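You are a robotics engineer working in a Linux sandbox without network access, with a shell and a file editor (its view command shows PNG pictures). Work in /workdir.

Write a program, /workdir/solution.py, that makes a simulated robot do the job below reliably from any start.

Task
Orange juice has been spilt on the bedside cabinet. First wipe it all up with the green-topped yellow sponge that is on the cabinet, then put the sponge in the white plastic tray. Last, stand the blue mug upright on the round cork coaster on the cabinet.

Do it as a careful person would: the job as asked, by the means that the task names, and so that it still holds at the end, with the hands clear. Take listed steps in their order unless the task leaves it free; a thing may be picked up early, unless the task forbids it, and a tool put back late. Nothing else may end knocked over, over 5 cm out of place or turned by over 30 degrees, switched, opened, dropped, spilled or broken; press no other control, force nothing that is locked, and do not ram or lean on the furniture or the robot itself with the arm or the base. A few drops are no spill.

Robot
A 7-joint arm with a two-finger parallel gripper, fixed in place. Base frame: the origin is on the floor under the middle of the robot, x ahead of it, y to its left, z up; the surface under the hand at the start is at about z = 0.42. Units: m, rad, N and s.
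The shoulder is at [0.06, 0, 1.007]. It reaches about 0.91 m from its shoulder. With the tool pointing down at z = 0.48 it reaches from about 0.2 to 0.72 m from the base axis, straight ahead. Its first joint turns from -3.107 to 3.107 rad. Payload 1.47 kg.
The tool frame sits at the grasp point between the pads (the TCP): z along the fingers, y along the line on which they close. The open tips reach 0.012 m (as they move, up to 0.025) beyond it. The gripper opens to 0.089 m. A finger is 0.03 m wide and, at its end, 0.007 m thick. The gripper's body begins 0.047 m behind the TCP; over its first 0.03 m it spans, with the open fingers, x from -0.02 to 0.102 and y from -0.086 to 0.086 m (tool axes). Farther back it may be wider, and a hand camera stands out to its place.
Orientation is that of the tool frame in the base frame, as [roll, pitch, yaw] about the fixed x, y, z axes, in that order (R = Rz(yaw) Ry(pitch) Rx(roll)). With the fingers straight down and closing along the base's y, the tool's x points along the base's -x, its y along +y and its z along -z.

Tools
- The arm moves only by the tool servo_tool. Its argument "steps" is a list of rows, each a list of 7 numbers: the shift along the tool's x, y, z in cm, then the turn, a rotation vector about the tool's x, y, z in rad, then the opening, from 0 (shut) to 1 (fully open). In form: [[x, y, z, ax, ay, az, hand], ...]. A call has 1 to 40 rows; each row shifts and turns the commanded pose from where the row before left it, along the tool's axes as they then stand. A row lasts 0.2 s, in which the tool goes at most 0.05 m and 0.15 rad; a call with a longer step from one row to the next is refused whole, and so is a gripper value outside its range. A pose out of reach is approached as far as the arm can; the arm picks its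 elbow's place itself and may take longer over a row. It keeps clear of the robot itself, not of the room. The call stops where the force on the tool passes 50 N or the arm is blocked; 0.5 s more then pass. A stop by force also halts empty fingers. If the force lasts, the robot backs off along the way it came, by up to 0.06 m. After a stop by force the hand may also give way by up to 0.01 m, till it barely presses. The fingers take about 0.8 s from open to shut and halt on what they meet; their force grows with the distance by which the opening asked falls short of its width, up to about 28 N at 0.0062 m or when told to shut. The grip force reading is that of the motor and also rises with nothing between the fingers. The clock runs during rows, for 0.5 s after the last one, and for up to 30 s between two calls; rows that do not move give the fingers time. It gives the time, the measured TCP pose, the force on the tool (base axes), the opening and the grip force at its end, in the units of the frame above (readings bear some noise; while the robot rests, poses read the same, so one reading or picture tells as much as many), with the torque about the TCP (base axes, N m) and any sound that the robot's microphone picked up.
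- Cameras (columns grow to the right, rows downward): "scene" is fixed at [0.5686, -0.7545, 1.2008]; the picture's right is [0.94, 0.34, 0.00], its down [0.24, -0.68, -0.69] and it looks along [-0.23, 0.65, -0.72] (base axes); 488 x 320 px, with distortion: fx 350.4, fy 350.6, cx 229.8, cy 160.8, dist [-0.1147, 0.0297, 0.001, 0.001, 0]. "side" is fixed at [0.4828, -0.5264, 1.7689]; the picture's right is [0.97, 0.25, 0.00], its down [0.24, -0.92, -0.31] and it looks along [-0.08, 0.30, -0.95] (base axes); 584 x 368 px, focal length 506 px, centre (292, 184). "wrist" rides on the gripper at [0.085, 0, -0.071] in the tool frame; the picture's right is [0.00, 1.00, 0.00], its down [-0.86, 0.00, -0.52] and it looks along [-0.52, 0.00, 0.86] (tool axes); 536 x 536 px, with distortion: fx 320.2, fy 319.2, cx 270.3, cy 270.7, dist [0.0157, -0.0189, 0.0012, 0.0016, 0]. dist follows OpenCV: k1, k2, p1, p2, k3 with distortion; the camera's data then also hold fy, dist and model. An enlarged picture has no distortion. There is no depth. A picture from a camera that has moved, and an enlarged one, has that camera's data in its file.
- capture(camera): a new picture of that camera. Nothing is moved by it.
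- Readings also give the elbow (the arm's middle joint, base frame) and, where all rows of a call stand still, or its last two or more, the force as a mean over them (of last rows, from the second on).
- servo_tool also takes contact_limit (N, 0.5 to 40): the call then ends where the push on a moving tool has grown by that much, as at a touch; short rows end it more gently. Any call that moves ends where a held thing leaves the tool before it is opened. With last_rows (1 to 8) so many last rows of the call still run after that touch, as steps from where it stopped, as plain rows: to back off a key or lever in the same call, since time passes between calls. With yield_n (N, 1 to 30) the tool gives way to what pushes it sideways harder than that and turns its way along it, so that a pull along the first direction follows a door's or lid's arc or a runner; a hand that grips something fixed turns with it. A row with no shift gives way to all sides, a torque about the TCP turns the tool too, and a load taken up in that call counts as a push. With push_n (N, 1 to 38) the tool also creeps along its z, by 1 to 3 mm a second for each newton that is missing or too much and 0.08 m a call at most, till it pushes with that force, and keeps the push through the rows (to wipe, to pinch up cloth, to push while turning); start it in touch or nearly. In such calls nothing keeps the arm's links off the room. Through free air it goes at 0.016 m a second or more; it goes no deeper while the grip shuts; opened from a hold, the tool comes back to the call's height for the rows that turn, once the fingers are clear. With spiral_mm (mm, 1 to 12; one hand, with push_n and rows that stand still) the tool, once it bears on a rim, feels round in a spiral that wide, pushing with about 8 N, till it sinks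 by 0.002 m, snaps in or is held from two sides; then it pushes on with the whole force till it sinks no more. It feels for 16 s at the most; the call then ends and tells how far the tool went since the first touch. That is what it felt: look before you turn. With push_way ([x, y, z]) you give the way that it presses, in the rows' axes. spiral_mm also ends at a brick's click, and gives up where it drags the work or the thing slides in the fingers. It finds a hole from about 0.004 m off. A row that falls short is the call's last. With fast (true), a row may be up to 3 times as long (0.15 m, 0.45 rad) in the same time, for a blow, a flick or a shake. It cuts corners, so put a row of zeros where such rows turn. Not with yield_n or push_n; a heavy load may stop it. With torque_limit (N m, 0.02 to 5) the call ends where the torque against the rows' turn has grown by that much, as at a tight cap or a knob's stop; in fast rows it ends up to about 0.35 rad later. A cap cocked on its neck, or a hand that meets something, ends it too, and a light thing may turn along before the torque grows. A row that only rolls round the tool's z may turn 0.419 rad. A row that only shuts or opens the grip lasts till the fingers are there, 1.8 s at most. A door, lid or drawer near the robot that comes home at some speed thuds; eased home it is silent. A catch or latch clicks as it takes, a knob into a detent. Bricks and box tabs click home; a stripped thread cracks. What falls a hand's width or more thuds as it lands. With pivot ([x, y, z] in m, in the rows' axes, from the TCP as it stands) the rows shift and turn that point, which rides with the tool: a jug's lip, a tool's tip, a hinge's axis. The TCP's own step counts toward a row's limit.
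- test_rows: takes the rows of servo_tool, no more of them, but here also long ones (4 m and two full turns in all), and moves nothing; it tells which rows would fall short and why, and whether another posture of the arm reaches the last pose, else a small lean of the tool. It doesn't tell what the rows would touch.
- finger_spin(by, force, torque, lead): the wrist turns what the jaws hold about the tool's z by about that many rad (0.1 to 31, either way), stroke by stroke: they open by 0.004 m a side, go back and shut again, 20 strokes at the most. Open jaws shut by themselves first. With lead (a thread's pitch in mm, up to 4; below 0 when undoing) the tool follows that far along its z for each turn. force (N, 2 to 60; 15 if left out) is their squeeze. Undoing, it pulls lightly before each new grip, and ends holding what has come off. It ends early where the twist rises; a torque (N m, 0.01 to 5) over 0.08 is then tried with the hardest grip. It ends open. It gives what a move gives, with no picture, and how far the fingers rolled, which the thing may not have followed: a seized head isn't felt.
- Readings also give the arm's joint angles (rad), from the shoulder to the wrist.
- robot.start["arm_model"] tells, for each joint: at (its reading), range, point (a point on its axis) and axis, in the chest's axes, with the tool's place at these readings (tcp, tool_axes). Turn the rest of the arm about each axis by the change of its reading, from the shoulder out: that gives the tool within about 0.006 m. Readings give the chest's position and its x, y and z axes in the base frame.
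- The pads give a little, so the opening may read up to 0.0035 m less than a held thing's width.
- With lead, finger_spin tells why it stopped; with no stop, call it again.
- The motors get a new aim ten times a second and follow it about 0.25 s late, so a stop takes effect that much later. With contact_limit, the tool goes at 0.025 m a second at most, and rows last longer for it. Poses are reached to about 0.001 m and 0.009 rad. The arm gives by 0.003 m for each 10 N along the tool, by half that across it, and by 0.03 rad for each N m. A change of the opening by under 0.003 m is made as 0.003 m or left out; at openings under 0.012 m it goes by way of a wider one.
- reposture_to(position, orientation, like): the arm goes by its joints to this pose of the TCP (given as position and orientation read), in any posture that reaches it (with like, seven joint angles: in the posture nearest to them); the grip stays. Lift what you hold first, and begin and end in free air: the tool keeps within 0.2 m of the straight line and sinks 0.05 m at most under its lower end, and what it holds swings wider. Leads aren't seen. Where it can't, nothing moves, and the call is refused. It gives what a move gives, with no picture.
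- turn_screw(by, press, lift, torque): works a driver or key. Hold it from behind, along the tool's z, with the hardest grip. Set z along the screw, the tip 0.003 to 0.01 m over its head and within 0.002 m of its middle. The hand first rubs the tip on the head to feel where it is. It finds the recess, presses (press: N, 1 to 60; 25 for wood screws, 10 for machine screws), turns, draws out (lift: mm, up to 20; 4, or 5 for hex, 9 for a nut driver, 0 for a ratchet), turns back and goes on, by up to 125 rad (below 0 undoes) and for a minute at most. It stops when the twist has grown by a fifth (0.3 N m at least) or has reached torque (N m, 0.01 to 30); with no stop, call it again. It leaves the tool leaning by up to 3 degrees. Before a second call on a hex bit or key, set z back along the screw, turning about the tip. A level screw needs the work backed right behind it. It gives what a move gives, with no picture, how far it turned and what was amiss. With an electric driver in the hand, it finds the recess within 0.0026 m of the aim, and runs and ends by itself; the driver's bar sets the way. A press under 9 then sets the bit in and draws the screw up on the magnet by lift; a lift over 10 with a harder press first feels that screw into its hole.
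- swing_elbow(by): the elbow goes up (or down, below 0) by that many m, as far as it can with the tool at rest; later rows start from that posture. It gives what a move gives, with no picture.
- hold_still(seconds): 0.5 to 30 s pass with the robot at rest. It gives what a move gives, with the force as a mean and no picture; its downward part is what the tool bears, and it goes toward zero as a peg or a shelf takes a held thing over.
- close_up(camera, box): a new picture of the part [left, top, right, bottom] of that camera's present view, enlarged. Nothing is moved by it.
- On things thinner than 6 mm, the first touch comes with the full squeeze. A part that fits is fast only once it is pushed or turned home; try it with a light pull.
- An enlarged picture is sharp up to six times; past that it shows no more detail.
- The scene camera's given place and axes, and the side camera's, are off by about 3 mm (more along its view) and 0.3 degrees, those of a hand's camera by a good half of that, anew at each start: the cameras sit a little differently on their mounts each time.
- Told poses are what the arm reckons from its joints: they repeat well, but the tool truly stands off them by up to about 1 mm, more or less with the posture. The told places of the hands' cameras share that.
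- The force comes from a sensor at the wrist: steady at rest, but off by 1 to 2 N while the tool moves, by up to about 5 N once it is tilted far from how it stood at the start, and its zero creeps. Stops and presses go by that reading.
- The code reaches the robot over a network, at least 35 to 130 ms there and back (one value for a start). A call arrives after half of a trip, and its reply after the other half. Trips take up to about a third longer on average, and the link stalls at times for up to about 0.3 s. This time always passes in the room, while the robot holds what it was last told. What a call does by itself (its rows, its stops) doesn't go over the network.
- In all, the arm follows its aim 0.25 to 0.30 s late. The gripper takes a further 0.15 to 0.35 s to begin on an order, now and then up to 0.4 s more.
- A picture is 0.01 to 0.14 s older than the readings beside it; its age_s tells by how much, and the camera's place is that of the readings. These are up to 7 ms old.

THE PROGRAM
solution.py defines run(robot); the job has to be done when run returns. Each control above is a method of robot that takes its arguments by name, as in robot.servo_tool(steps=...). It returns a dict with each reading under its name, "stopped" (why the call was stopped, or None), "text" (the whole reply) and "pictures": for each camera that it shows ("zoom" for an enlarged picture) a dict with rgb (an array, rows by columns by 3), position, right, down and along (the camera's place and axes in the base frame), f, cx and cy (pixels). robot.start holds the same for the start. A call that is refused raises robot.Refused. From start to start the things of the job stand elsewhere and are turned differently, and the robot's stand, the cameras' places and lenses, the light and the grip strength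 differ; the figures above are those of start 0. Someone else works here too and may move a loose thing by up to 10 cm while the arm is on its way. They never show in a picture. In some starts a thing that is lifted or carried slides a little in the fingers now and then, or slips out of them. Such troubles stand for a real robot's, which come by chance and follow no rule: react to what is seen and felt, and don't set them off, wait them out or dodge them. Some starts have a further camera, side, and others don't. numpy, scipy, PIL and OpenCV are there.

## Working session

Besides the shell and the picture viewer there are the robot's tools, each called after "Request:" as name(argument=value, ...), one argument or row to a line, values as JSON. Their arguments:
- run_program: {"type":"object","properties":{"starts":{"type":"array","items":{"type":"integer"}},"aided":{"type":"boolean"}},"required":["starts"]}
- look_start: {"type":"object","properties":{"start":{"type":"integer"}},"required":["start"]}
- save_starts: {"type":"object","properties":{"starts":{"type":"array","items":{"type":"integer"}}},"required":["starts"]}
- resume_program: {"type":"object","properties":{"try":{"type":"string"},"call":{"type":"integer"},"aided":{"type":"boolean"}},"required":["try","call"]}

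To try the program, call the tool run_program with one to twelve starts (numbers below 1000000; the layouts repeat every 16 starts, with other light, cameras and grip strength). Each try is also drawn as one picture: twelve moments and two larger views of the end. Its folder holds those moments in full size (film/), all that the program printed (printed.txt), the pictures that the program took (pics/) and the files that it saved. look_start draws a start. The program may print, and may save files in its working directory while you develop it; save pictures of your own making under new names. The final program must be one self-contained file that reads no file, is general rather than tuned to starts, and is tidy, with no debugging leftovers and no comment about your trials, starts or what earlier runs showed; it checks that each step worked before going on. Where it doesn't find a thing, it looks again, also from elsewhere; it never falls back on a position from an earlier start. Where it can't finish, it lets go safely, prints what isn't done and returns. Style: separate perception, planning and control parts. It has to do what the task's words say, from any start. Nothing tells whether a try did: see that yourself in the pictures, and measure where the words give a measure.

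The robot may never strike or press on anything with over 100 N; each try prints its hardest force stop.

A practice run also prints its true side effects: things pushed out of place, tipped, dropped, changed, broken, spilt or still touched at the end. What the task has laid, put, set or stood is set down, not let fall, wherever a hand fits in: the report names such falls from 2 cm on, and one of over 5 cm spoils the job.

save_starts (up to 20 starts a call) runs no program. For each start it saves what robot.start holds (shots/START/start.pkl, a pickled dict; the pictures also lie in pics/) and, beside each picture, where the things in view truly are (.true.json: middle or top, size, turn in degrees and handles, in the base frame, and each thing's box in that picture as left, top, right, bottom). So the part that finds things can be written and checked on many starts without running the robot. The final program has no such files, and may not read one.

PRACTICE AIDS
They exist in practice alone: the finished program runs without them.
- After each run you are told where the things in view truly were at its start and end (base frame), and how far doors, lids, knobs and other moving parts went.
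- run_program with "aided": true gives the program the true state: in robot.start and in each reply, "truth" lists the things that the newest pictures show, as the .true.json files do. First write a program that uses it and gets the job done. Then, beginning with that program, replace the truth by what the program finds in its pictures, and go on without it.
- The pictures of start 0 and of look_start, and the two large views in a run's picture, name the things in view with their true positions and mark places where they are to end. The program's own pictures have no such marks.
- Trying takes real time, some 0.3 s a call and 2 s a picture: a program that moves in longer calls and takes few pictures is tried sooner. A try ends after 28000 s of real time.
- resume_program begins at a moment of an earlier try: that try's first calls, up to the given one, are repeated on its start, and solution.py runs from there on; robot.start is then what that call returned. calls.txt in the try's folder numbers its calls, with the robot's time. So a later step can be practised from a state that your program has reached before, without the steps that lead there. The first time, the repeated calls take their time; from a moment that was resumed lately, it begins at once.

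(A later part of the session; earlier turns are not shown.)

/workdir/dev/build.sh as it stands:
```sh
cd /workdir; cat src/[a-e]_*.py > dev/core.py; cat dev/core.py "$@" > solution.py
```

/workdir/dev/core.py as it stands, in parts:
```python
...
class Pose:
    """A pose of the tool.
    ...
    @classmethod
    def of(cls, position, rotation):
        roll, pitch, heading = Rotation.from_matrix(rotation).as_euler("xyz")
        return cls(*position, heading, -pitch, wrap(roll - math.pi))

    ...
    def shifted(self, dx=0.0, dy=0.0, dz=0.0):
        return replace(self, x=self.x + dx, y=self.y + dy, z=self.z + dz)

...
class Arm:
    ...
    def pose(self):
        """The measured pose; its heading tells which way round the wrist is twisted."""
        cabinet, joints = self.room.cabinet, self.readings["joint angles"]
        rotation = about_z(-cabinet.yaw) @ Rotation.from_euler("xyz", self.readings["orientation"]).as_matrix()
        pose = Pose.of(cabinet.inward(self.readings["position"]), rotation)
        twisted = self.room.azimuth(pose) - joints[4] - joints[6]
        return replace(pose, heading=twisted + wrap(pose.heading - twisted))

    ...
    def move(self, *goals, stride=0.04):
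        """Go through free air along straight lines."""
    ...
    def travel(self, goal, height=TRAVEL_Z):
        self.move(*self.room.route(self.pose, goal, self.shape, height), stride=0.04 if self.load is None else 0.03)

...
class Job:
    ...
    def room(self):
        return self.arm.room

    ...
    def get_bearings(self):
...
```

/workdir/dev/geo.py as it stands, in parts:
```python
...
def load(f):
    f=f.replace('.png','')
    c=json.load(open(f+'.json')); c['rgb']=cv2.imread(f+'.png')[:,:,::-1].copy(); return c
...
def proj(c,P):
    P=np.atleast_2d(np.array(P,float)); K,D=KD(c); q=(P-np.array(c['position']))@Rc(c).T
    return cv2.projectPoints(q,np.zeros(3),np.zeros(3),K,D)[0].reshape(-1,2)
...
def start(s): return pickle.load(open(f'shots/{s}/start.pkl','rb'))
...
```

View /workdir/runs/011_start4/film.png

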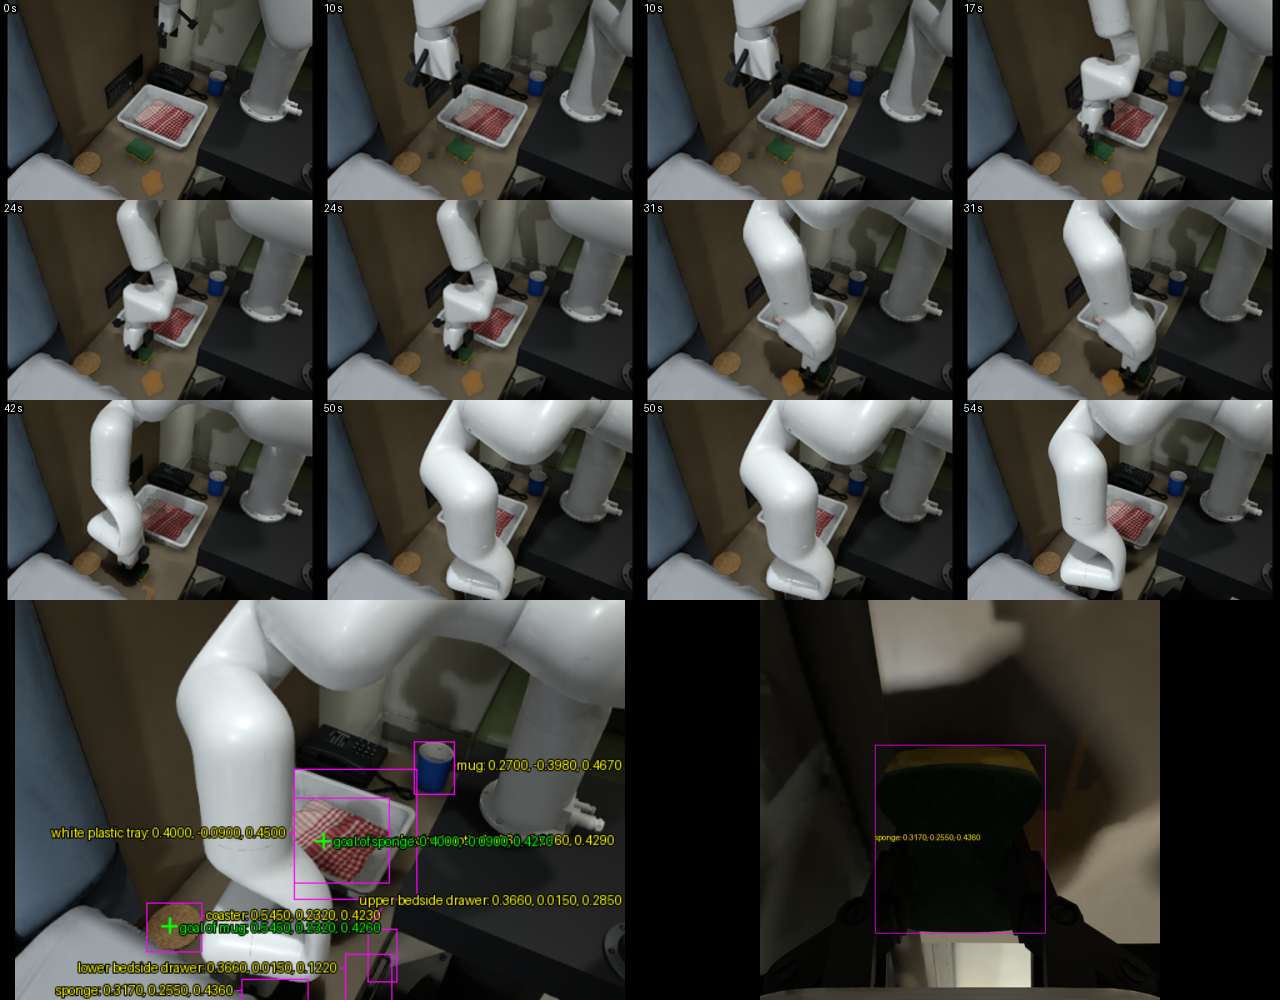

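```bash
cd /workdir && for s in 5 2 3 1; do echo == $s; grep -v "truth\|capture" runs/011_start$s/log.txt | sed 's/ o0.*J\[/ J[/; s/<<module>//; s/stopped in row.*/STOP/' | cut -c1-130; done
```

```text
== 5
1 t5 move<travel<get_bearings n19 [0.001 0.260 0.800 h90 l-0.00] J[-0.6, 0.0, 1.1, 2.6, -0.1, 0.6, -1.0] 
4 t10 move<travel<take_sponge n12 [0.034 0.178 0.550 h90 l-0.00] J[0.0, 0.9, 0.0, 2.2, -1.2, 0.0, -0.3] 
6 t11 move<take_sponge<wipe_up n4 [0.034 0.177 0.500 h90 l-0.00] J[0.1, 1.1, -0.1, 2.0, -1.3, -0.1, -0.2] 
7 t14 feel<take_sponge<wipe_up n13 [0.035 0.176 0.456 h90 l0.01] J[0.2, 1.3, -0.1, 1.9, -1.3, -0.1, -0.1] 
8 t17 grip<take_sponge<wipe_up n3 [0.036 0.177 0.458 h90 l0.01] J[0.2, 1.3, -0.2, 1.9, -1.3, -0.2, -0.1] 
9 t18 move<take_sponge<wipe_up n6 [0.034 0.176 0.533 h90 l-0.00] J[0.1, 1.0, 0.0, 2.1, -1.3, 0.0, -0.3] 
11 t22 move<travel<wipe_up n8 [-0.054 0.179 0.484 h90 l-0.01] J[0.8, 1.3, -0.5, 2.3, -0.9, -0.6, -0.1] 
12 t24 feel<wipe_up n11 [-0.054 0.179 0.464 h90 l0.00] J[0.7, 1.4, -0.4, 2.2, -0.9, -0.6, -0.2] STOP
13 t33 rub<wipe_up n40 [-0.104 0.212 0.457 h91 l0.01] J[0.9, 1.4, -0.4, 2.3, -0.7, -0.6, -0.2] 
14 t41 rub<wipe_up n40 [-0.121 0.180 0.457 h90 l0.01] J[0.9, 1.4, -0.4, 2.4, -0.6, -0.7, -0.3] 
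15 t50 rub<wipe_up n40 [-0.053 0.196 0.458 h91 l0.01] J[0.6, 1.3, -0.3, 2.2, -0.7, -0.5, -0.4] 
16 t59 rub<wipe_up n40 [-0.104 0.183 0.457 h91 l0.01] J[0.8, 1.4, -0.3, 2.4, -0.5, -0.7, -0.4] 
17 t64 rub<wipe_up n21 [-0.138 0.201 0.457 h90 l0.00] J[0.9, 1.4, -0.3, 2.4, -0.4, -0.7, -0.4] 
18 t67 move<travel<wipe_up n14 [-0.095 0.206 0.699 h90 l-0.00] J[0.2, 0.2, 0.2, 2.9, -0.6, 0.1, -0.6] 
20 t72 move<travel<stow_sponge n16 [0.003 -0.007 0.550 h90 l-0.01] J[-0.2, 0.9, -0.2, 2.4, -0.6, -0.2, -1.2] 
21 t73 move<stow_sponge n3 [0.002 -0.007 0.510 h90 l-0.01] J[-0.2, 1.1, -0.2, 2.3, -0.6, -0.3, -1.2] 
22 t76 feel<stow_sponge n17 [0.003 -0.007 0.471 h90 l-0.00] J[-0.2, 1.2, -0.2, 2.2, -0.6, -0.3, -1.2] STOP
23 t78 grip<stow_sponge n3 [0.003 -0.007 0.470 h90 l-0.00] J[-0.2, 1.2, -0.2, 2.2, -0.6, -0.3, -1.2] 
24 t80 move<stow_sponge n7 [0.002 -0.007 0.660 h90 l-0.00] J[-0.5, 0.5, 0.1, 2.6, -0.7, 0.1, -1.3] 
27 t85 move<travel<search n18 [-0.129 -0.283 0.719 h0 l0.00] J[-1.1, 0.4, 0.0, 2.4, -0.0, 0.3, -1.0] 
29 t88 move<travel<stand_mug n9 [-0.137 -0.302 0.570 h-5 l-0.20] J[-0.9, 0.9, -0.1, 2.1, -0.2, 0.3, -0.7] 
31 t90 move<stand_mug n3 [-0.139 -0.302 0.546 h-5 l-0.20] J[-0.9, 1.0, -0.1, 2.1, -0.2, 0.2, -0.7] 
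32 t94 feel<stand_mug n15 [-0.138 -0.302 0.490 h-5 l-0.20] J[-0.9, 1.1, -0.1, 2.0, -0.2, 0.2, -0.7] 
33 t96 grip<stand_mug n3 [-0.138 -0.303 0.490 h-5 l-0.20] J[-0.9, 1.1, -0.1, 2.0, -0.2, 0.2, -0.7] 
35 t98 move<stand_mug n9 [-0.138 -0.303 0.594 h-5 l-0.20] J[-0.9, 0.8, -0.1, 2.2, -0.2, 0.3, -0.7] 
37 t105 move<travel<stand_mug n26 [0.032 0.304 0.594 h35 l-0.20] J[0.5, 0.8, 0.1, 2.1, -0.1, 0.4, 0.1] 
39 t107 move<stand_mug n8 [0.041 0.300 0.536 h35 l-0.20] J[0.5, 1.0, 0.0, 2.0, -0.2, 0.4, 0.0] 
40 t109 feel<stand_mug n5 [0.041 0.300 0.521 h35 l-0.21] J[0.5, 1.1, 0.0, 1.9, -0.2, 0.4, 0.0] 
41 t111 feel<stand_mug n12 [0.040 0.300 0.496 h35 l-0.20] J[0.5, 1.1, 0.0, 1.9, -0.2, 0.3, 0.0] STOP
43 t113 grip<stand_mug n3 [0.040 0.300 0.496 h35 l-0.20] J[0.5, 1.1, 0.0, 1.9, -0.2, 0.3, 0.0] 
44 t115 move<stand_mug n6 [0.040 0.301 0.546 h35 l-0.20] J[0.5, 1.0, 0.0, 2.0, -0.2, 0.4, 0.0] 
45 t118 move<travel<stand_mug n9 [0.000 0.271 0.701 h35 l-0.00] J[0.4, 0.4, 0.1, 2.5, -0.1, 0.2, 0.0] 
== 2
1 t5 move<travel<get_bearings n18 [-0.000 0.260 0.800 h90 l0.00] J[-0.7, 0.3, 1.1, 2.4, -0.5, 0.7, -0.8] 
4 t9 move<travel<take_sponge n12 [0.035 0.176 0.549 h90 l-0.00] J[-0.2, 1.0, 0.3, 2.0, -1.2, 0.3, -0.4] 
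6 t11 move<take_sponge<wipe_up n4 [0.034 0.175 0.500 h90 l-0.00] J[-0.2, 1.2, 0.2, 1.9, -1.3, 0.2, -0.4] 
7 t14 feel<take_sponge<wipe_up n13 [0.033 0.175 0.455 h90 l-0.00] J[-0.1, 1.3, 0.2, 1.8, -1.3, 0.2, -0.3] 
8 t16 grip<take_sponge<wipe_up n3 [0.035 0.176 0.457 h90 l0.00] J[-0.1, 1.3, 0.2, 1.8, -1.3, 0.2, -0.4] 
9 t18 move<take_sponge<wipe_up n6 [0.033 0.174 0.533 h90 l-0.00] J[-0.2, 1.1, 0.3, 2.0, -1.2, 0.3, -0.4] 
11 t21 move<travel<wipe_up n8 [-0.054 0.179 0.485 h90 l-0.00] J[-0.0, 1.2, 0.1, 2.0, -1.8, 0.1, 0.3] 
12 t24 feel<wipe_up n12 [-0.053 0.180 0.462 h90 l0.01] J[-0.0, 1.2, 0.1, 1.9, -1.9, 0.1, 0.3] STOP
13 t32 rub<wipe_up n40 [-0.105 0.211 0.457 h90 l0.00] J[-0.0, 1.3, 0.2, 2.0, -2.1, 0.3, 0.6] 
14 t41 rub<wipe_up n40 [-0.108 0.181 0.456 h90 l-0.00] J[-0.1, 1.3, 0.2, 2.0, -2.2, 0.3, 0.6] 
15 t49 rub<wipe_up n40 [-0.054 0.190 0.456 h90 l-0.01] J[-0.1, 1.3, 0.2, 1.9, -1.9, 0.2, 0.3] 
16 t58 rub<wipe_up n40 [-0.118 0.180 0.457 h90 l-0.00] J[-0.2, 1.3, 0.3, 2.1, -2.3, 0.3, 0.6] 
17 t62 rub<wipe_up n18 [-0.139 0.202 0.457 h90 l0.00] J[-0.2, 1.3, 0.3, 2.1, -2.3, 0.4, 0.7] 
18 t66 move<travel<wipe_up n14 [-0.094 0.205 0.698 h90 l-0.00] J[-0.3, 0.3, 0.5, 2.7, -0.9, 0.2, -0.5] 
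20 t70 move<travel<stow_sponge n16 [0.001 -0.008 0.550 h90 l-0.00] J[-0.4, 0.9, 0.1, 2.2, -1.1, 0.1, -0.9] 
21 t71 move<stow_sponge n4 [0.001 -0.007 0.510 h90 l-0.00] J[-0.4, 1.1, -0.0, 2.1, -1.1, -0.0, -0.8] 
22 t74 feel<stow_sponge n17 [0.003 -0.008 0.469 h90 l-0.00] J[-0.3, 1.2, -0.1, 2.0, -1.1, -0.1, -0.8] STOP
23 t76 grip<stow_sponge n3 [0.003 -0.008 0.469 h90 l-0.00] J[-0.3, 1.2, -0.1, 2.0, -1.1, -0.1, -0.8] 
24 t78 move<stow_sponge n7 [0.001 -0.009 0.660 h90 l-0.00] J[-0.7, 0.6, 0.4, 2.4, -0.9, 0.3, -1.1] 
27 t83 move<travel<search n18 [-0.133 -0.337 0.719 h0 l0.00] J[-1.3, 0.5, 0.2, 2.2, -0.3, 0.5, -0.8] 
29 t87 move<travel<stand_mug n13 [-0.123 -0.307 0.570 h-42 l-0.20] J[-1.0, 0.9, 0.0, 1.9, -0.2, 0.5, -0.1] 
31 t88 move<stand_mug n3 [-0.126 -0.308 0.545 h-42 l-0.20] J[-1.0, 1.0, 0.0, 1.9, -0.2, 0.4, -0.1] 
32 t92 feel<stand_mug n15 [-0.126 -0.309 0.491 h-42 l-0.20] J[-1.0, 1.2, 0.0, 1.8, -0.2, 0.4, -0.1] 
33 t94 grip<stand_mug n3 [-0.125 -0.309 0.491 h-42 l-0.20] J[-1.0, 1.2, 0.0, 1.7, -0.2, 0.4, -0.1] 
35 t97 move<stand_mug n9 [-0.126 -0.307 0.595 h-42 l-0.20] J[-1.0, 0.9, 0.0, 2.0, -0.2, 0.5, -0.1] 
37 t104 move<travel<stand_mug n32 [0.132 0.240 0.593 h165 l-0.21] J[-0.1, 1.0, 0.4, 1.8, -1.3, 0.4, -1.6] 
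39 t106 move<stand_mug n8 [0.132 0.241 0.536 h165 l-0.20] J[-0.0, 1.2, 0.3, 1.7, -1.3, 0.4, -1.6] 
40 t108 feel<stand_mug n5 [0.132 0.241 0.521 h165 l-0.20] J[-0.0, 1.2, 0.3, 1.6, -1.3, 0.3, -1.6] 
41 t110 feel<stand_mug n12 [0.132 0.240 0.497 h165 l-0.20] J[0.0, 1.3, 0.3, 1.6, -1.3, 0.3, -1.5] STOP
43 t112 grip<stand_mug n3 [0.132 0.240 0.497 h165 l-0.20] J[0.0, 1.3, 0.3, 1.6, -1.3, 0.3, -1.5] 
44 t114 move<stand_mug n6 [0.132 0.240 0.548 h165 l-0.20] J[-0.0, 1.1, 0.3, 1.7, -1.3, 0.4, -1.6] 
45 t121 move<travel<stand_mug n31 [0.096 0.206 0.699 h45 l-0.00] J[-0.1, 0.6, 0.3, 2.1, -0.4, 0.5, -0.2] 
== 3
1 t4 move<travel<get_bearings n12 [-0.000 0.260 0.800 h90 l-0.00] J[1.2, 0.8, -0.1, 1.4, 0.1, 0.9, -1.3] 
4 t8 move<travel<take_sponge n12 [0.033 0.181 0.549 h90 l0.00] J[1.1, 1.3, -0.1, 1.3, 0.1, 0.5, -1.4] 
6 t10 move<take_sponge<wipe_up n4 [0.033 0.181 0.500 h90 l-0.00] J[1.1, 1.5, -0.1, 1.1, 0.1, 0.5, -1.4] 
7 t13 feel<take_sponge<wipe_up n13 [0.034 0.180 0.455 h90 l-0.00] J[1.0, 1.7, -0.1, 0.9, 0.1, 0.5, -1.4] 
8 t15 grip<take_sponge<wipe_up n3 [0.036 0.181 0.458 h90 l0.00] J[1.0, 1.7, -0.1, 0.9, 0.1, 0.5, -1.4] 
9 t17 move<take_sponge<wipe_up n6 [0.033 0.180 0.532 h90 l-0.00] J[1.0, 1.4, -0.0, 1.0, 0.1, 0.7, -1.4] 
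11 t21 move<travel<wipe_up n12 [-0.103 0.188 0.485 h45 l-0.00] J[1.2, 1.3, -0.1, 1.6, 0.4, 0.3, -0.8] 
12 t23 feel<wipe_up n11 [-0.102 0.188 0.464 h45 l0.00] J[1.2, 1.3, -0.1, 1.6, 0.4, 0.2, -0.8] STOP
13 t32 rub<wipe_up n40 [-0.078 0.291 0.458 h45 l0.01] J[1.3, 1.5, -0.1, 1.3, 0.3, 0.4, -0.5] 
14 t40 rub<wipe_up n40 [-0.128 0.266 0.458 h45 l0.01] J[1.3, 1.3, -0.0, 1.6, 0.2, 0.2, -0.5] 
15 t49 rub<wipe_up n40 [-0.025 0.268 0.457 h45 l0.00] J[1.2, 1.6, -0.1, 1.0, 0.1, 0.6, -0.5] 
16 t58 rub<wipe_up n40 [-0.045 0.309 0.458 h45 l0.00] J[1.3, 1.6, -0.0, 1.0, 0.1, 0.6, -0.4] 
17 t65 rub<wipe_up n31 [-0.169 0.252 0.457 h45 l0.01] J[1.2, 1.3, 0.0, 1.8, 0.0, 0.1, -0.4] 
18 t68 move<travel<wipe_up n14 [-0.132 0.225 0.698 h45 l-0.02] J[1.2, 0.6, -0.0, 2.1, 0.0, 0.5, -0.4] 
20 t73 move<travel<stow_sponge n17 [0.003 -0.004 0.549 h45 l0.01] J[0.7, 1.2, -0.0, 1.4, 0.0, 0.5, -0.9] 
21 t74 move<stow_sponge n3 [0.003 -0.005 0.510 h45 l0.01] J[0.7, 1.4, -0.0, 1.3, 0.0, 0.5, -0.9] 
22 t77 feel<stow_sponge n17 [0.003 -0.004 0.472 h45 l-0.00] J[0.7, 1.5, -0.0, 1.2, 0.0, 0.5, -0.9] STOP
23 t79 grip<stow_sponge n3 [0.003 -0.004 0.472 h45 l-0.01] J[0.7, 1.5, -0.0, 1.1, 0.0, 0.5, -0.9] 
24 t81 move<stow_sponge n7 [0.002 -0.004 0.660 h45 l-0.01] J[0.7, 0.9, -0.0, 1.6, -0.0, 0.6, -0.9] 
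27 t85 move<travel<search n14 [-0.101 -0.346 0.720 h0 l0.00] J[0.3, 0.9, -0.2, 1.5, 0.2, 0.8, -0.8] 
29 t90 move<travel<stand_mug n22 [-0.098 -0.306 0.570 h-107 l0.50] J[0.9, 1.5, -0.8, 1.5, 0.6, 0.5, 1.3] 
31 t92 move<stand_mug n3 [-0.096 -0.307 0.545 h-107 l0.50] J[0.9, 1.5, -0.8, 1.4, 0.6, 0.5, 1.3] 
32 t96 feel<stand_mug n15 [-0.095 -0.307 0.490 h-107 l0.50] J[0.8, 1.7, -0.7, 1.2, 0.6, 0.5, 1.4] 
33 t98 grip<stand_mug n3 [-0.095 -0.307 0.490 h-107 l0.50] J[0.8, 1.7, -0.7, 1.2, 0.6, 0.5, 1.4] 
35 t100 move<stand_mug n9 [-0.097 -0.306 0.595 h-107 l0.50] J[1.0, 1.4, -0.8, 1.5, 0.6, 0.5, 1.3] 
37 t107 move<travel<stand_mug n26 [0.073 0.318 0.594 h30 l0.50] J[1.0, 1.4, 0.2, 1.2, -0.3, 0.1, -0.0] 
39 t109 move<stand_mug n8 [0.071 0.319 0.536 h30 l0.50] J[1.0, 1.6, 0.2, 1.0, -0.3, 0.1, -0.1] 
40 t111 feel<stand_mug n5 [0.071 0.320 0.521 h30 l0.50] J[1.1, 1.6, 0.2, 0.9, -0.3, 0.1, -0.0] 
41 t114 feel<stand_mug n12 [0.071 0.320 0.496 h30 l0.50] J[1.1, 1.7, 0.2, 0.8, -0.2, 0.1, -0.1] STOP
43 t115 grip<stand_mug n3 [0.071 0.320 0.496 h30 l0.50] J[1.1, 1.7, 0.2, 0.8, -0.2, 0.1, -0.1] 
44 t117 move<stand_mug n6 [0.071 0.319 0.546 h30 l0.50] J[1.1, 1.5, 0.2, 1.1, -0.3, 0.1, -0.0] 
45 t120 move<travel<stand_mug n11 [0.029 0.295 0.701 h30 l-0.00] J[1.1, 1.1, 0.2, 1.1, -0.2, 0.9, -0.0] 
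== 1
1 t10 move<travel<get_bearings n40 [-0.001 0.260 0.800 h90 l-0.00] J[0.6, 0.3, -0.2, 2.2, 0.1, 0.6, -1.3] 
2 t11 move<travel<get_bearings n2 [-0.001 0.260 0.800 h90 l-0.00] J[0.6, 0.3, -0.2, 2.2, 0.1, 0.6, -1.3] 
5 t15 move<travel<take_sponge n13 [0.033 0.181 0.549 h90 l-0.00] J[0.3, 1.0, -0.1, 2.0, 0.3, 0.2, -1.6] 
7 t16 move<take_sponge<wipe_up n4 [0.033 0.180 0.500 h90 l-0.00] J[0.3, 1.2, -0.0, 1.9, 0.3, 0.1, -1.6] 
8 t19 feel<take_sponge<wipe_up n13 [0.034 0.181 0.455 h90 l-0.00] J[0.3, 1.3, -0.0, 1.7, 0.3, 0.1, -1.6] 
9 t21 grip<take_sponge<wipe_up n3 [0.035 0.180 0.457 h90 l-0.00] J[0.3, 1.3, -0.0, 1.7, 0.3, 0.1, -1.6] 
10 t23 move<take_sponge<wipe_up n6 [0.033 0.181 0.533 h90 l-0.00] J[0.3, 1.1, -0.1, 1.9, 0.4, 0.2, -1.6] 
12 t27 move<travel<wipe_up n12 [-0.097 0.191 0.484 h45 l-0.00] J[0.2, 1.2, 0.2, 2.2, 0.7, -0.3, -1.2] 
13 t29 feel<wipe_up n11 [-0.096 0.191 0.461 h45 l-0.00] J[0.2, 1.2, 0.2, 2.1, 0.7, -0.3, -1.1] STOP
14 t38 rub<wipe_up n40 [-0.067 0.300 0.456 h45 l0.01] J[0.6, 1.3, 0.0, 1.9, 0.7, -0.0, -0.9] 
15 t47 rub<wipe_up n40 [-0.116 0.277 0.456 h45 l0.01] J[0.5, 1.3, 0.2, 2.1, 0.6, -0.2, -0.9] 
16 t55 rub<wipe_up n40 [-0.024 0.291 0.456 h45 l-0.00] J[0.6, 1.3, -0.0, 1.8, 0.5, 0.1, -0.7] 
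17 t64 rub<wipe_up n40 [-0.057 0.284 0.456 h45 l-0.00] J[0.6, 1.3, 0.0, 1.9, 0.5, -0.0, -0.7] 
18 t71 rub<wipe_up n34 [-0.172 0.248 0.456 h45 l0.01] J[0.4, 1.3, 0.2, 2.3, 0.4, -0.4, -0.7] 
19 t75 move<travel<wipe_up n14 [-0.132 0.225 0.698 h45 l-0.01] J[0.8, 0.3, -0.3, 2.7, 0.4, 0.2, -0.6] 
21 t79 move<travel<stow_sponge n17 [0.002 -0.002 0.549 h45 l0.01] J[-0.0, 1.0, -0.1, 2.1, 0.6, 0.1, -1.4] 
22 t80 move<stow_sponge n3 [0.001 -0.002 0.510 h45 l0.00] J[-0.1, 1.1, -0.0, 2.0, 0.5, 0.1, -1.4] 
23 t84 feel<stow_sponge n17 [0.003 -0.002 0.469 h45 l0.00] J[-0.1, 1.2, -0.0, 1.9, 0.5, 0.0, -1.4] STOP
24 t85 grip<stow_sponge n3 [0.003 -0.002 0.468 h45 l0.00] J[-0.1, 1.2, -0.0, 1.9, 0.5, 0.0, -1.4] 
25 t87 move<stow_sponge n7 [0.002 -0.001 0.661 h45 l0.00] J[0.1, 0.6, -0.2, 2.3, 0.5, 0.3, -1.3] 
28 t91 move<travel<search n13 [-0.132 -0.262 0.721 h-0 l0.00] J[-0.3, 0.5, -0.5, 2.2, 0.6, 0.5, -1.3] 
30 t96 move<travel<stand_mug n15 [-0.128 -0.297 0.570 h-47 l-0.40] J[-0.4, 1.2, -0.6, 1.5, 0.7, 1.0, -0.4] 
32 t97 move<stand_mug n3 [-0.130 -0.295 0.545 h-47 l-0.40] J[-0.4, 1.3, -0.5, 1.5, 0.7, 1.0, -0.4] 
33 t100 feel<stand_mug n15 [-0.129 -0.294 0.490 h-47 l-0.40] J[-0.5, 1.4, -0.5, 1.3, 0.7, 1.0, -0.4] 
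34 t103 grip<stand_mug n3 [-0.129 -0.294 0.490 h-47 l-0.40] J[-0.5, 1.4, -0.5, 1.3, 0.7, 1.0, -0.4] 
36 t105 move<stand_mug n10 [-0.130 -0.296 0.596 h-47 l-0.40] J[-0.4, 1.2, -0.6, 1.6, 0.6, 1.0, -0.4] 
38 t112 move<travel<stand_mug n26 [0.114 0.305 0.595 h-140 l-0.40] J[0.6, 1.1, -0.1, 1.7, 1.5, 0.2, 1.5] 
40 t114 move<stand_mug n9 [0.133 0.314 0.536 h-140 l-0.41] J[0.5, 1.3, -0.1, 1.5, 1.5, 0.2, 1.5] 
41 t116 feel<stand_mug n6 [0.143 0.318 0.522 h-140 l-0.40] J[0.6, 1.3, -0.1, 1.4, 1.4, 0.2, 1.6] 
42 t118 feel<stand_mug n12 [0.143 0.318 0.501 h-140 l-0.40] J[0.6, 1.4, -0.1, 1.3, 1.4, 0.2, 1.6] STOP
44 t120 grip<stand_mug n3 [0.143 0.318 0.501 h-140 l-0.40] J[0.6, 1.4, -0.1, 1.3, 1.4, 0.2, 1.6] 
45 t122 move<stand_mug n6 [0.142 0.318 0.550 h-140 l-0.40] J[0.6, 1.2, -0.1, 1.5, 1.4, 0.2, 1.6] 
46 t128 move<travel<stand_mug n30 [0.094 0.336 0.699 h-20 l0.01] J[0.7, 0.8, -0.3, 1.7, 0.3, 0.6, 0.6] 
```

```bash
cd /workdir && cat > dev/probe.py <<'E'

def run(robot):
    import pickle
    job = Job(robot); job.get_bearings(); arm = job.arm
    out = []
    def snap(tag):
        pics = {}
        for c in ("scene", "side"):
            try: pics[c] = robot.capture(camera=c)["pictures"][c]
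            except robot.Refused: pass
        out.append((tag, pics, arm.readings["joint angles"], arm.readings["position"], arm.readings["orientation"]))
        print(tag, np.round(arm.readings["joint angles"], 2).tolist(), np.round(astuple(arm.pose), 3).tolist())
    arm.travel(Pose(0.0, 0.0, 0.62, 0.0)); snap("a")
    arm.travel(Pose(0.0, 0.2, 0.6, math.radians(-140), -0.4)); snap("b")
    r = robot.test_rows(steps=[[0, 0, 5, 0, 0, 0, 1], [-10, 0, 0, 0, 0, 0, 1]]); print({k: v for k, v in r.items() if k not in ("truth",)})
    r = robot.test_rows(steps=[[0, 0, 5, 0, 0, 0, 1], [-50, 0, 0, 0, 0, 0, 1]]); print({k: v for k, v in r.items() if k not in ("truth",)})
    j = list(arm.readings["joint angles"]); j[6] += j[4]; j[4] = 0.0
    r = robot.reposture_to(position=arm.readings["position"], orientation=arm.readings["orientation"], like=j); arm.readings = r; print(r["text"][:300]); snap("c")
    arm.move(arm.pose.shifted(0.06, 0.06, -0.02)); snap("d")
    pickle.dump((out, robot.start["arm_model"], astuple(arm.room.cabinet)), open("probe.pkl", "wb"))
E
sh dev/build.sh dev/probe.py
```

```text
(no output)
```

Request:
run_program(
  starts=[0],
  aided=true,
)

```text
start 0: the program ran to its end; ended at 20 s after 17 calls; force stops 0; side effects: sponge was laid on the spill, not wiped over it; picture: runs/012_start0/film.png
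truly, at the start (base frame, m): sponge middle [0.53, 0.1, 0.436]; white plastic tray middle [0.5, -0.09, 0.45], turned -90.0 degrees; mug middle [0.398, -0.405, 0.467], turned 13.0 degrees; coaster top [0.635, 0.146, 0.426], turned 97.0 degrees; room light switch middle [0.687, 0.0, 0.553], turned to 7.0 degrees (shut -7.0, open 7.0); sofa light switch middle [0.687, -0.025, 0.553], turned to 7.0 degrees (shut -7.0, open 7.0); bed light switch middle [0.687, -0.051, 0.553], turned to 7.0 degrees (shut -7.0, open 7.0); reading light switch middle [0.687, -0.076, 0.553], turned to -7.0 degrees (shut -7.0, open 7.0); coaster middle [0.635, 0.146, 0.423], turned 97.0 degrees; fan switch middle [0.687, -0.102, 0.553], turned to -7.0 degrees (shut -7.0, open 7.0); checked cloth middle [0.506, -0.096, 0.429], its own corners [[0.418, 0.008, 0.427], [0.409, -0.011, 0.429], [0.461, 0.008, 0.426], [0.453, 0.014, 0.432]], 26% lying open; telephone line plug middle [0.686, -0.134, 0.523], turned -90.0 degrees
truly, at the end (base frame, m): sponge middle [0.53, 0.1, 0.436]; white plastic tray middle [0.5, -0.09, 0.45], turned -90.0 degrees; mug middle [0.398, -0.405, 0.467], turned 13.0 degrees; coaster top [0.635, 0.146, 0.426], turned 97.0 degrees; coaster middle [0.635, 0.146, 0.423], turned 97.0 degrees; room light switch middle [0.687, 0.0, 0.553], turned to 7.0 degrees (shut -7.0, open 7.0); sofa light switch middle [0.687, -0.025, 0.553], turned to 7.0 degrees (shut -7.0, open 7.0); bed light switch middle [0.687, -0.051, 0.553], turned to 7.0 degrees (shut -7.0, open 7.0); reading light switch middle [0.687, -0.076, 0.553], turned to -7.0 degrees (shut -7.0, open 7.0); fan switch middle [0.687, -0.102, 0.553], turned to -7.0 degrees (shut -7.0, open 7.0); checked cloth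 middle [0.506, -0.096, 0.429], its own corners [[0.418, 0.008, 0.427], [0.409, -0.011, 0.429], [0.461, 0.008, 0.426], [0.453, 0.014, 0.432]], 26% lying open; telephone line cord middle [0.655, -0.217, 0.435]
truly, parts that move: room light switch turns from -7 (shut) to 7 (open) degrees: 7 at the start, 7 to 7 on the way, 7 at the end; sofa light switch turns from -7 (shut) to 7 (open) degrees: 7 at the start, 7 to 7 on the way, 7 at the end; bed light switch turns from -7 (shut) to 7 (open) degrees: 7 at the start, 7 to 7 on the way, 7 at the end; reading light switch turns from -7 (shut) to 7 (open) degrees: -7 at the start, -7 to -7 on the way, -7 at the end; fan switch turns from -7 (shut) to 7 (open) degrees: -7 at the start, -7 to -7 on the way, -7 at the end; star key slides from 0 (shut) to 2 (open) mm: -0 at the start, -0 to -0 on the way, -0 at the end; four key slides from 0 (shut) to 2 (open) mm: -0 at the start, -0 to -0 on the way, -0 at the end
a [-0.26, 0.73, 0.05, 2.25, -0.19, 0.17, -0.03] [0.0, 0.0, 0.62, -0.0, 0.002, 0.002]
b [-0.53, 1.18, 0.84, 2.27, 0.83, -0.62, 1.42] [0.001, 0.2, 0.6, -2.441, -0.401, 0.006]
{'stopped': None, 'text': 'every row is in reach', 'every row is in reach': '', 'pictures': {}}
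{'stopped': None, 'text': 'would fall short: row 2 (row 2: the arm is stretched; short by 0.121 m and 0.0 rad; no clear posture reaches the last pose from here)', 'would fall short': 'row 2 (row 2: the arm is stretched; short by 0.121 m and 0.0 rad; no clear posture reaches the last pose from here)', 'pictures': {}}
time: 18.1
position: [0.4978, 0.1223, 0.5992]
orientation: [-3.136, 0.403, -2.443]
ft_force: [0.0, -0.1, -0.4]
torque: [0.03, -0.01, 0.01]
opening: 0.0887
grasp_force: 0.0
joint angles: [-0.276, 0.977, 0.494, 2.36, 0.307, -0.471, 2.1]
elbow: [0.325, -0.0493, 1.133]
chest position: [0.0001, -0.0002, 
c [-0.28, 0.98, 0.49, 2.36, 0.31, -0.47, 2.1] [0.002, 0.199, 0.599, -2.443, -0.403, 0.006]
d [-0.02, 1.06, 0.41, 2.06, 0.45, -0.33, 2.12] [0.061, 0.26, 0.58, -2.443, -0.405, 0.004]
```

```bash
cd /workdir && cat > dev/fk.py <<'E'
import numpy as np
from scipy.spatial.transform import Rotation
def fk(model, q, chest=(0,0,1.007)):
    P=np.array(model['point'],float)+chest; A=np.array(model['axis'],float); T=np.array(model['tcp'])+chest; X=np.array(model['tool_axes'],float)
    for i in range(7):
        R=Rotation.from_rotvec(A[i]*(q[i]-model['at'][i])).as_matrix()
        P[i+1:]=(P[i+1:]-P[i])@R.T+P[i]; A[i+1:]=A[i+1:]@R.T; T=R@(T-P[i])+P[i]; X=X@R.T
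    return P,A,T,X
E
cat > dev/t2.py <<'E'
import sys; sys.path.insert(0,'dev')
from geo import *; from fk import *
out,model,cab=pickle.load(open('runs/012_start0/probe.pkl','rb'))
tiles=[]
for tag,pics,q,pos,ori in out:
    P,A,T,X=fk(model,q); print(tag,(T-pos).round(4))
    row=[]
    for c in ('scene','side'):
        cam=pics[c]; K=3; im=cv2.resize(np.asarray(cam['rgb'])[:,:,::-1],None,fx=K,fy=K,interpolation=cv2.INTER_CUBIC)
        im=(255*(im/255.)**0.7).astype(np.uint8)
        def draw(pts,col,closed=False): cv2.polylines(im,[np.round((proj(cam,pts)+0.5)*K).astype(np.int32)],closed,col,1,cv2.LINE_AA)
        W=P[5]; u=np.cross(A[5],A[6]); 
        for s,col in ((-0.095,(255,0,0)),(-0.05,(255,255,0)),(0.05,(0,255,255)),(0.095,(0,0,255))):
            draw([W+s*A[5]+0.045*(np.cos(a)*u+np.sin(a)*A[6]) for a in np.linspace(0,6.283,24)],col)
        draw([P[3],W,P[6],T],(0,255,0))
        c0=((proj(cam,W)[0]+0.5)*K).astype(int); im=cv2.copyMakeBorder(im,300,300,300,300,cv2.BORDER_CONSTANT); row.append(im[c0[1]+100:c0[1]+550,c0[0]+100:c0[0]+500])
    tiles.append(np.vstack(row))
cv2.imwrite('dev/o.png',np.hstack(tiles))
E
python dev/t2.py
```

```text
a [-0.0004 -0.0003 -0.0002]
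b [-0.0007  0.0005 -0.0002]
c [0.     0.0002 0.0002]
d [ 0.0002 -0.     -0.0002]
```

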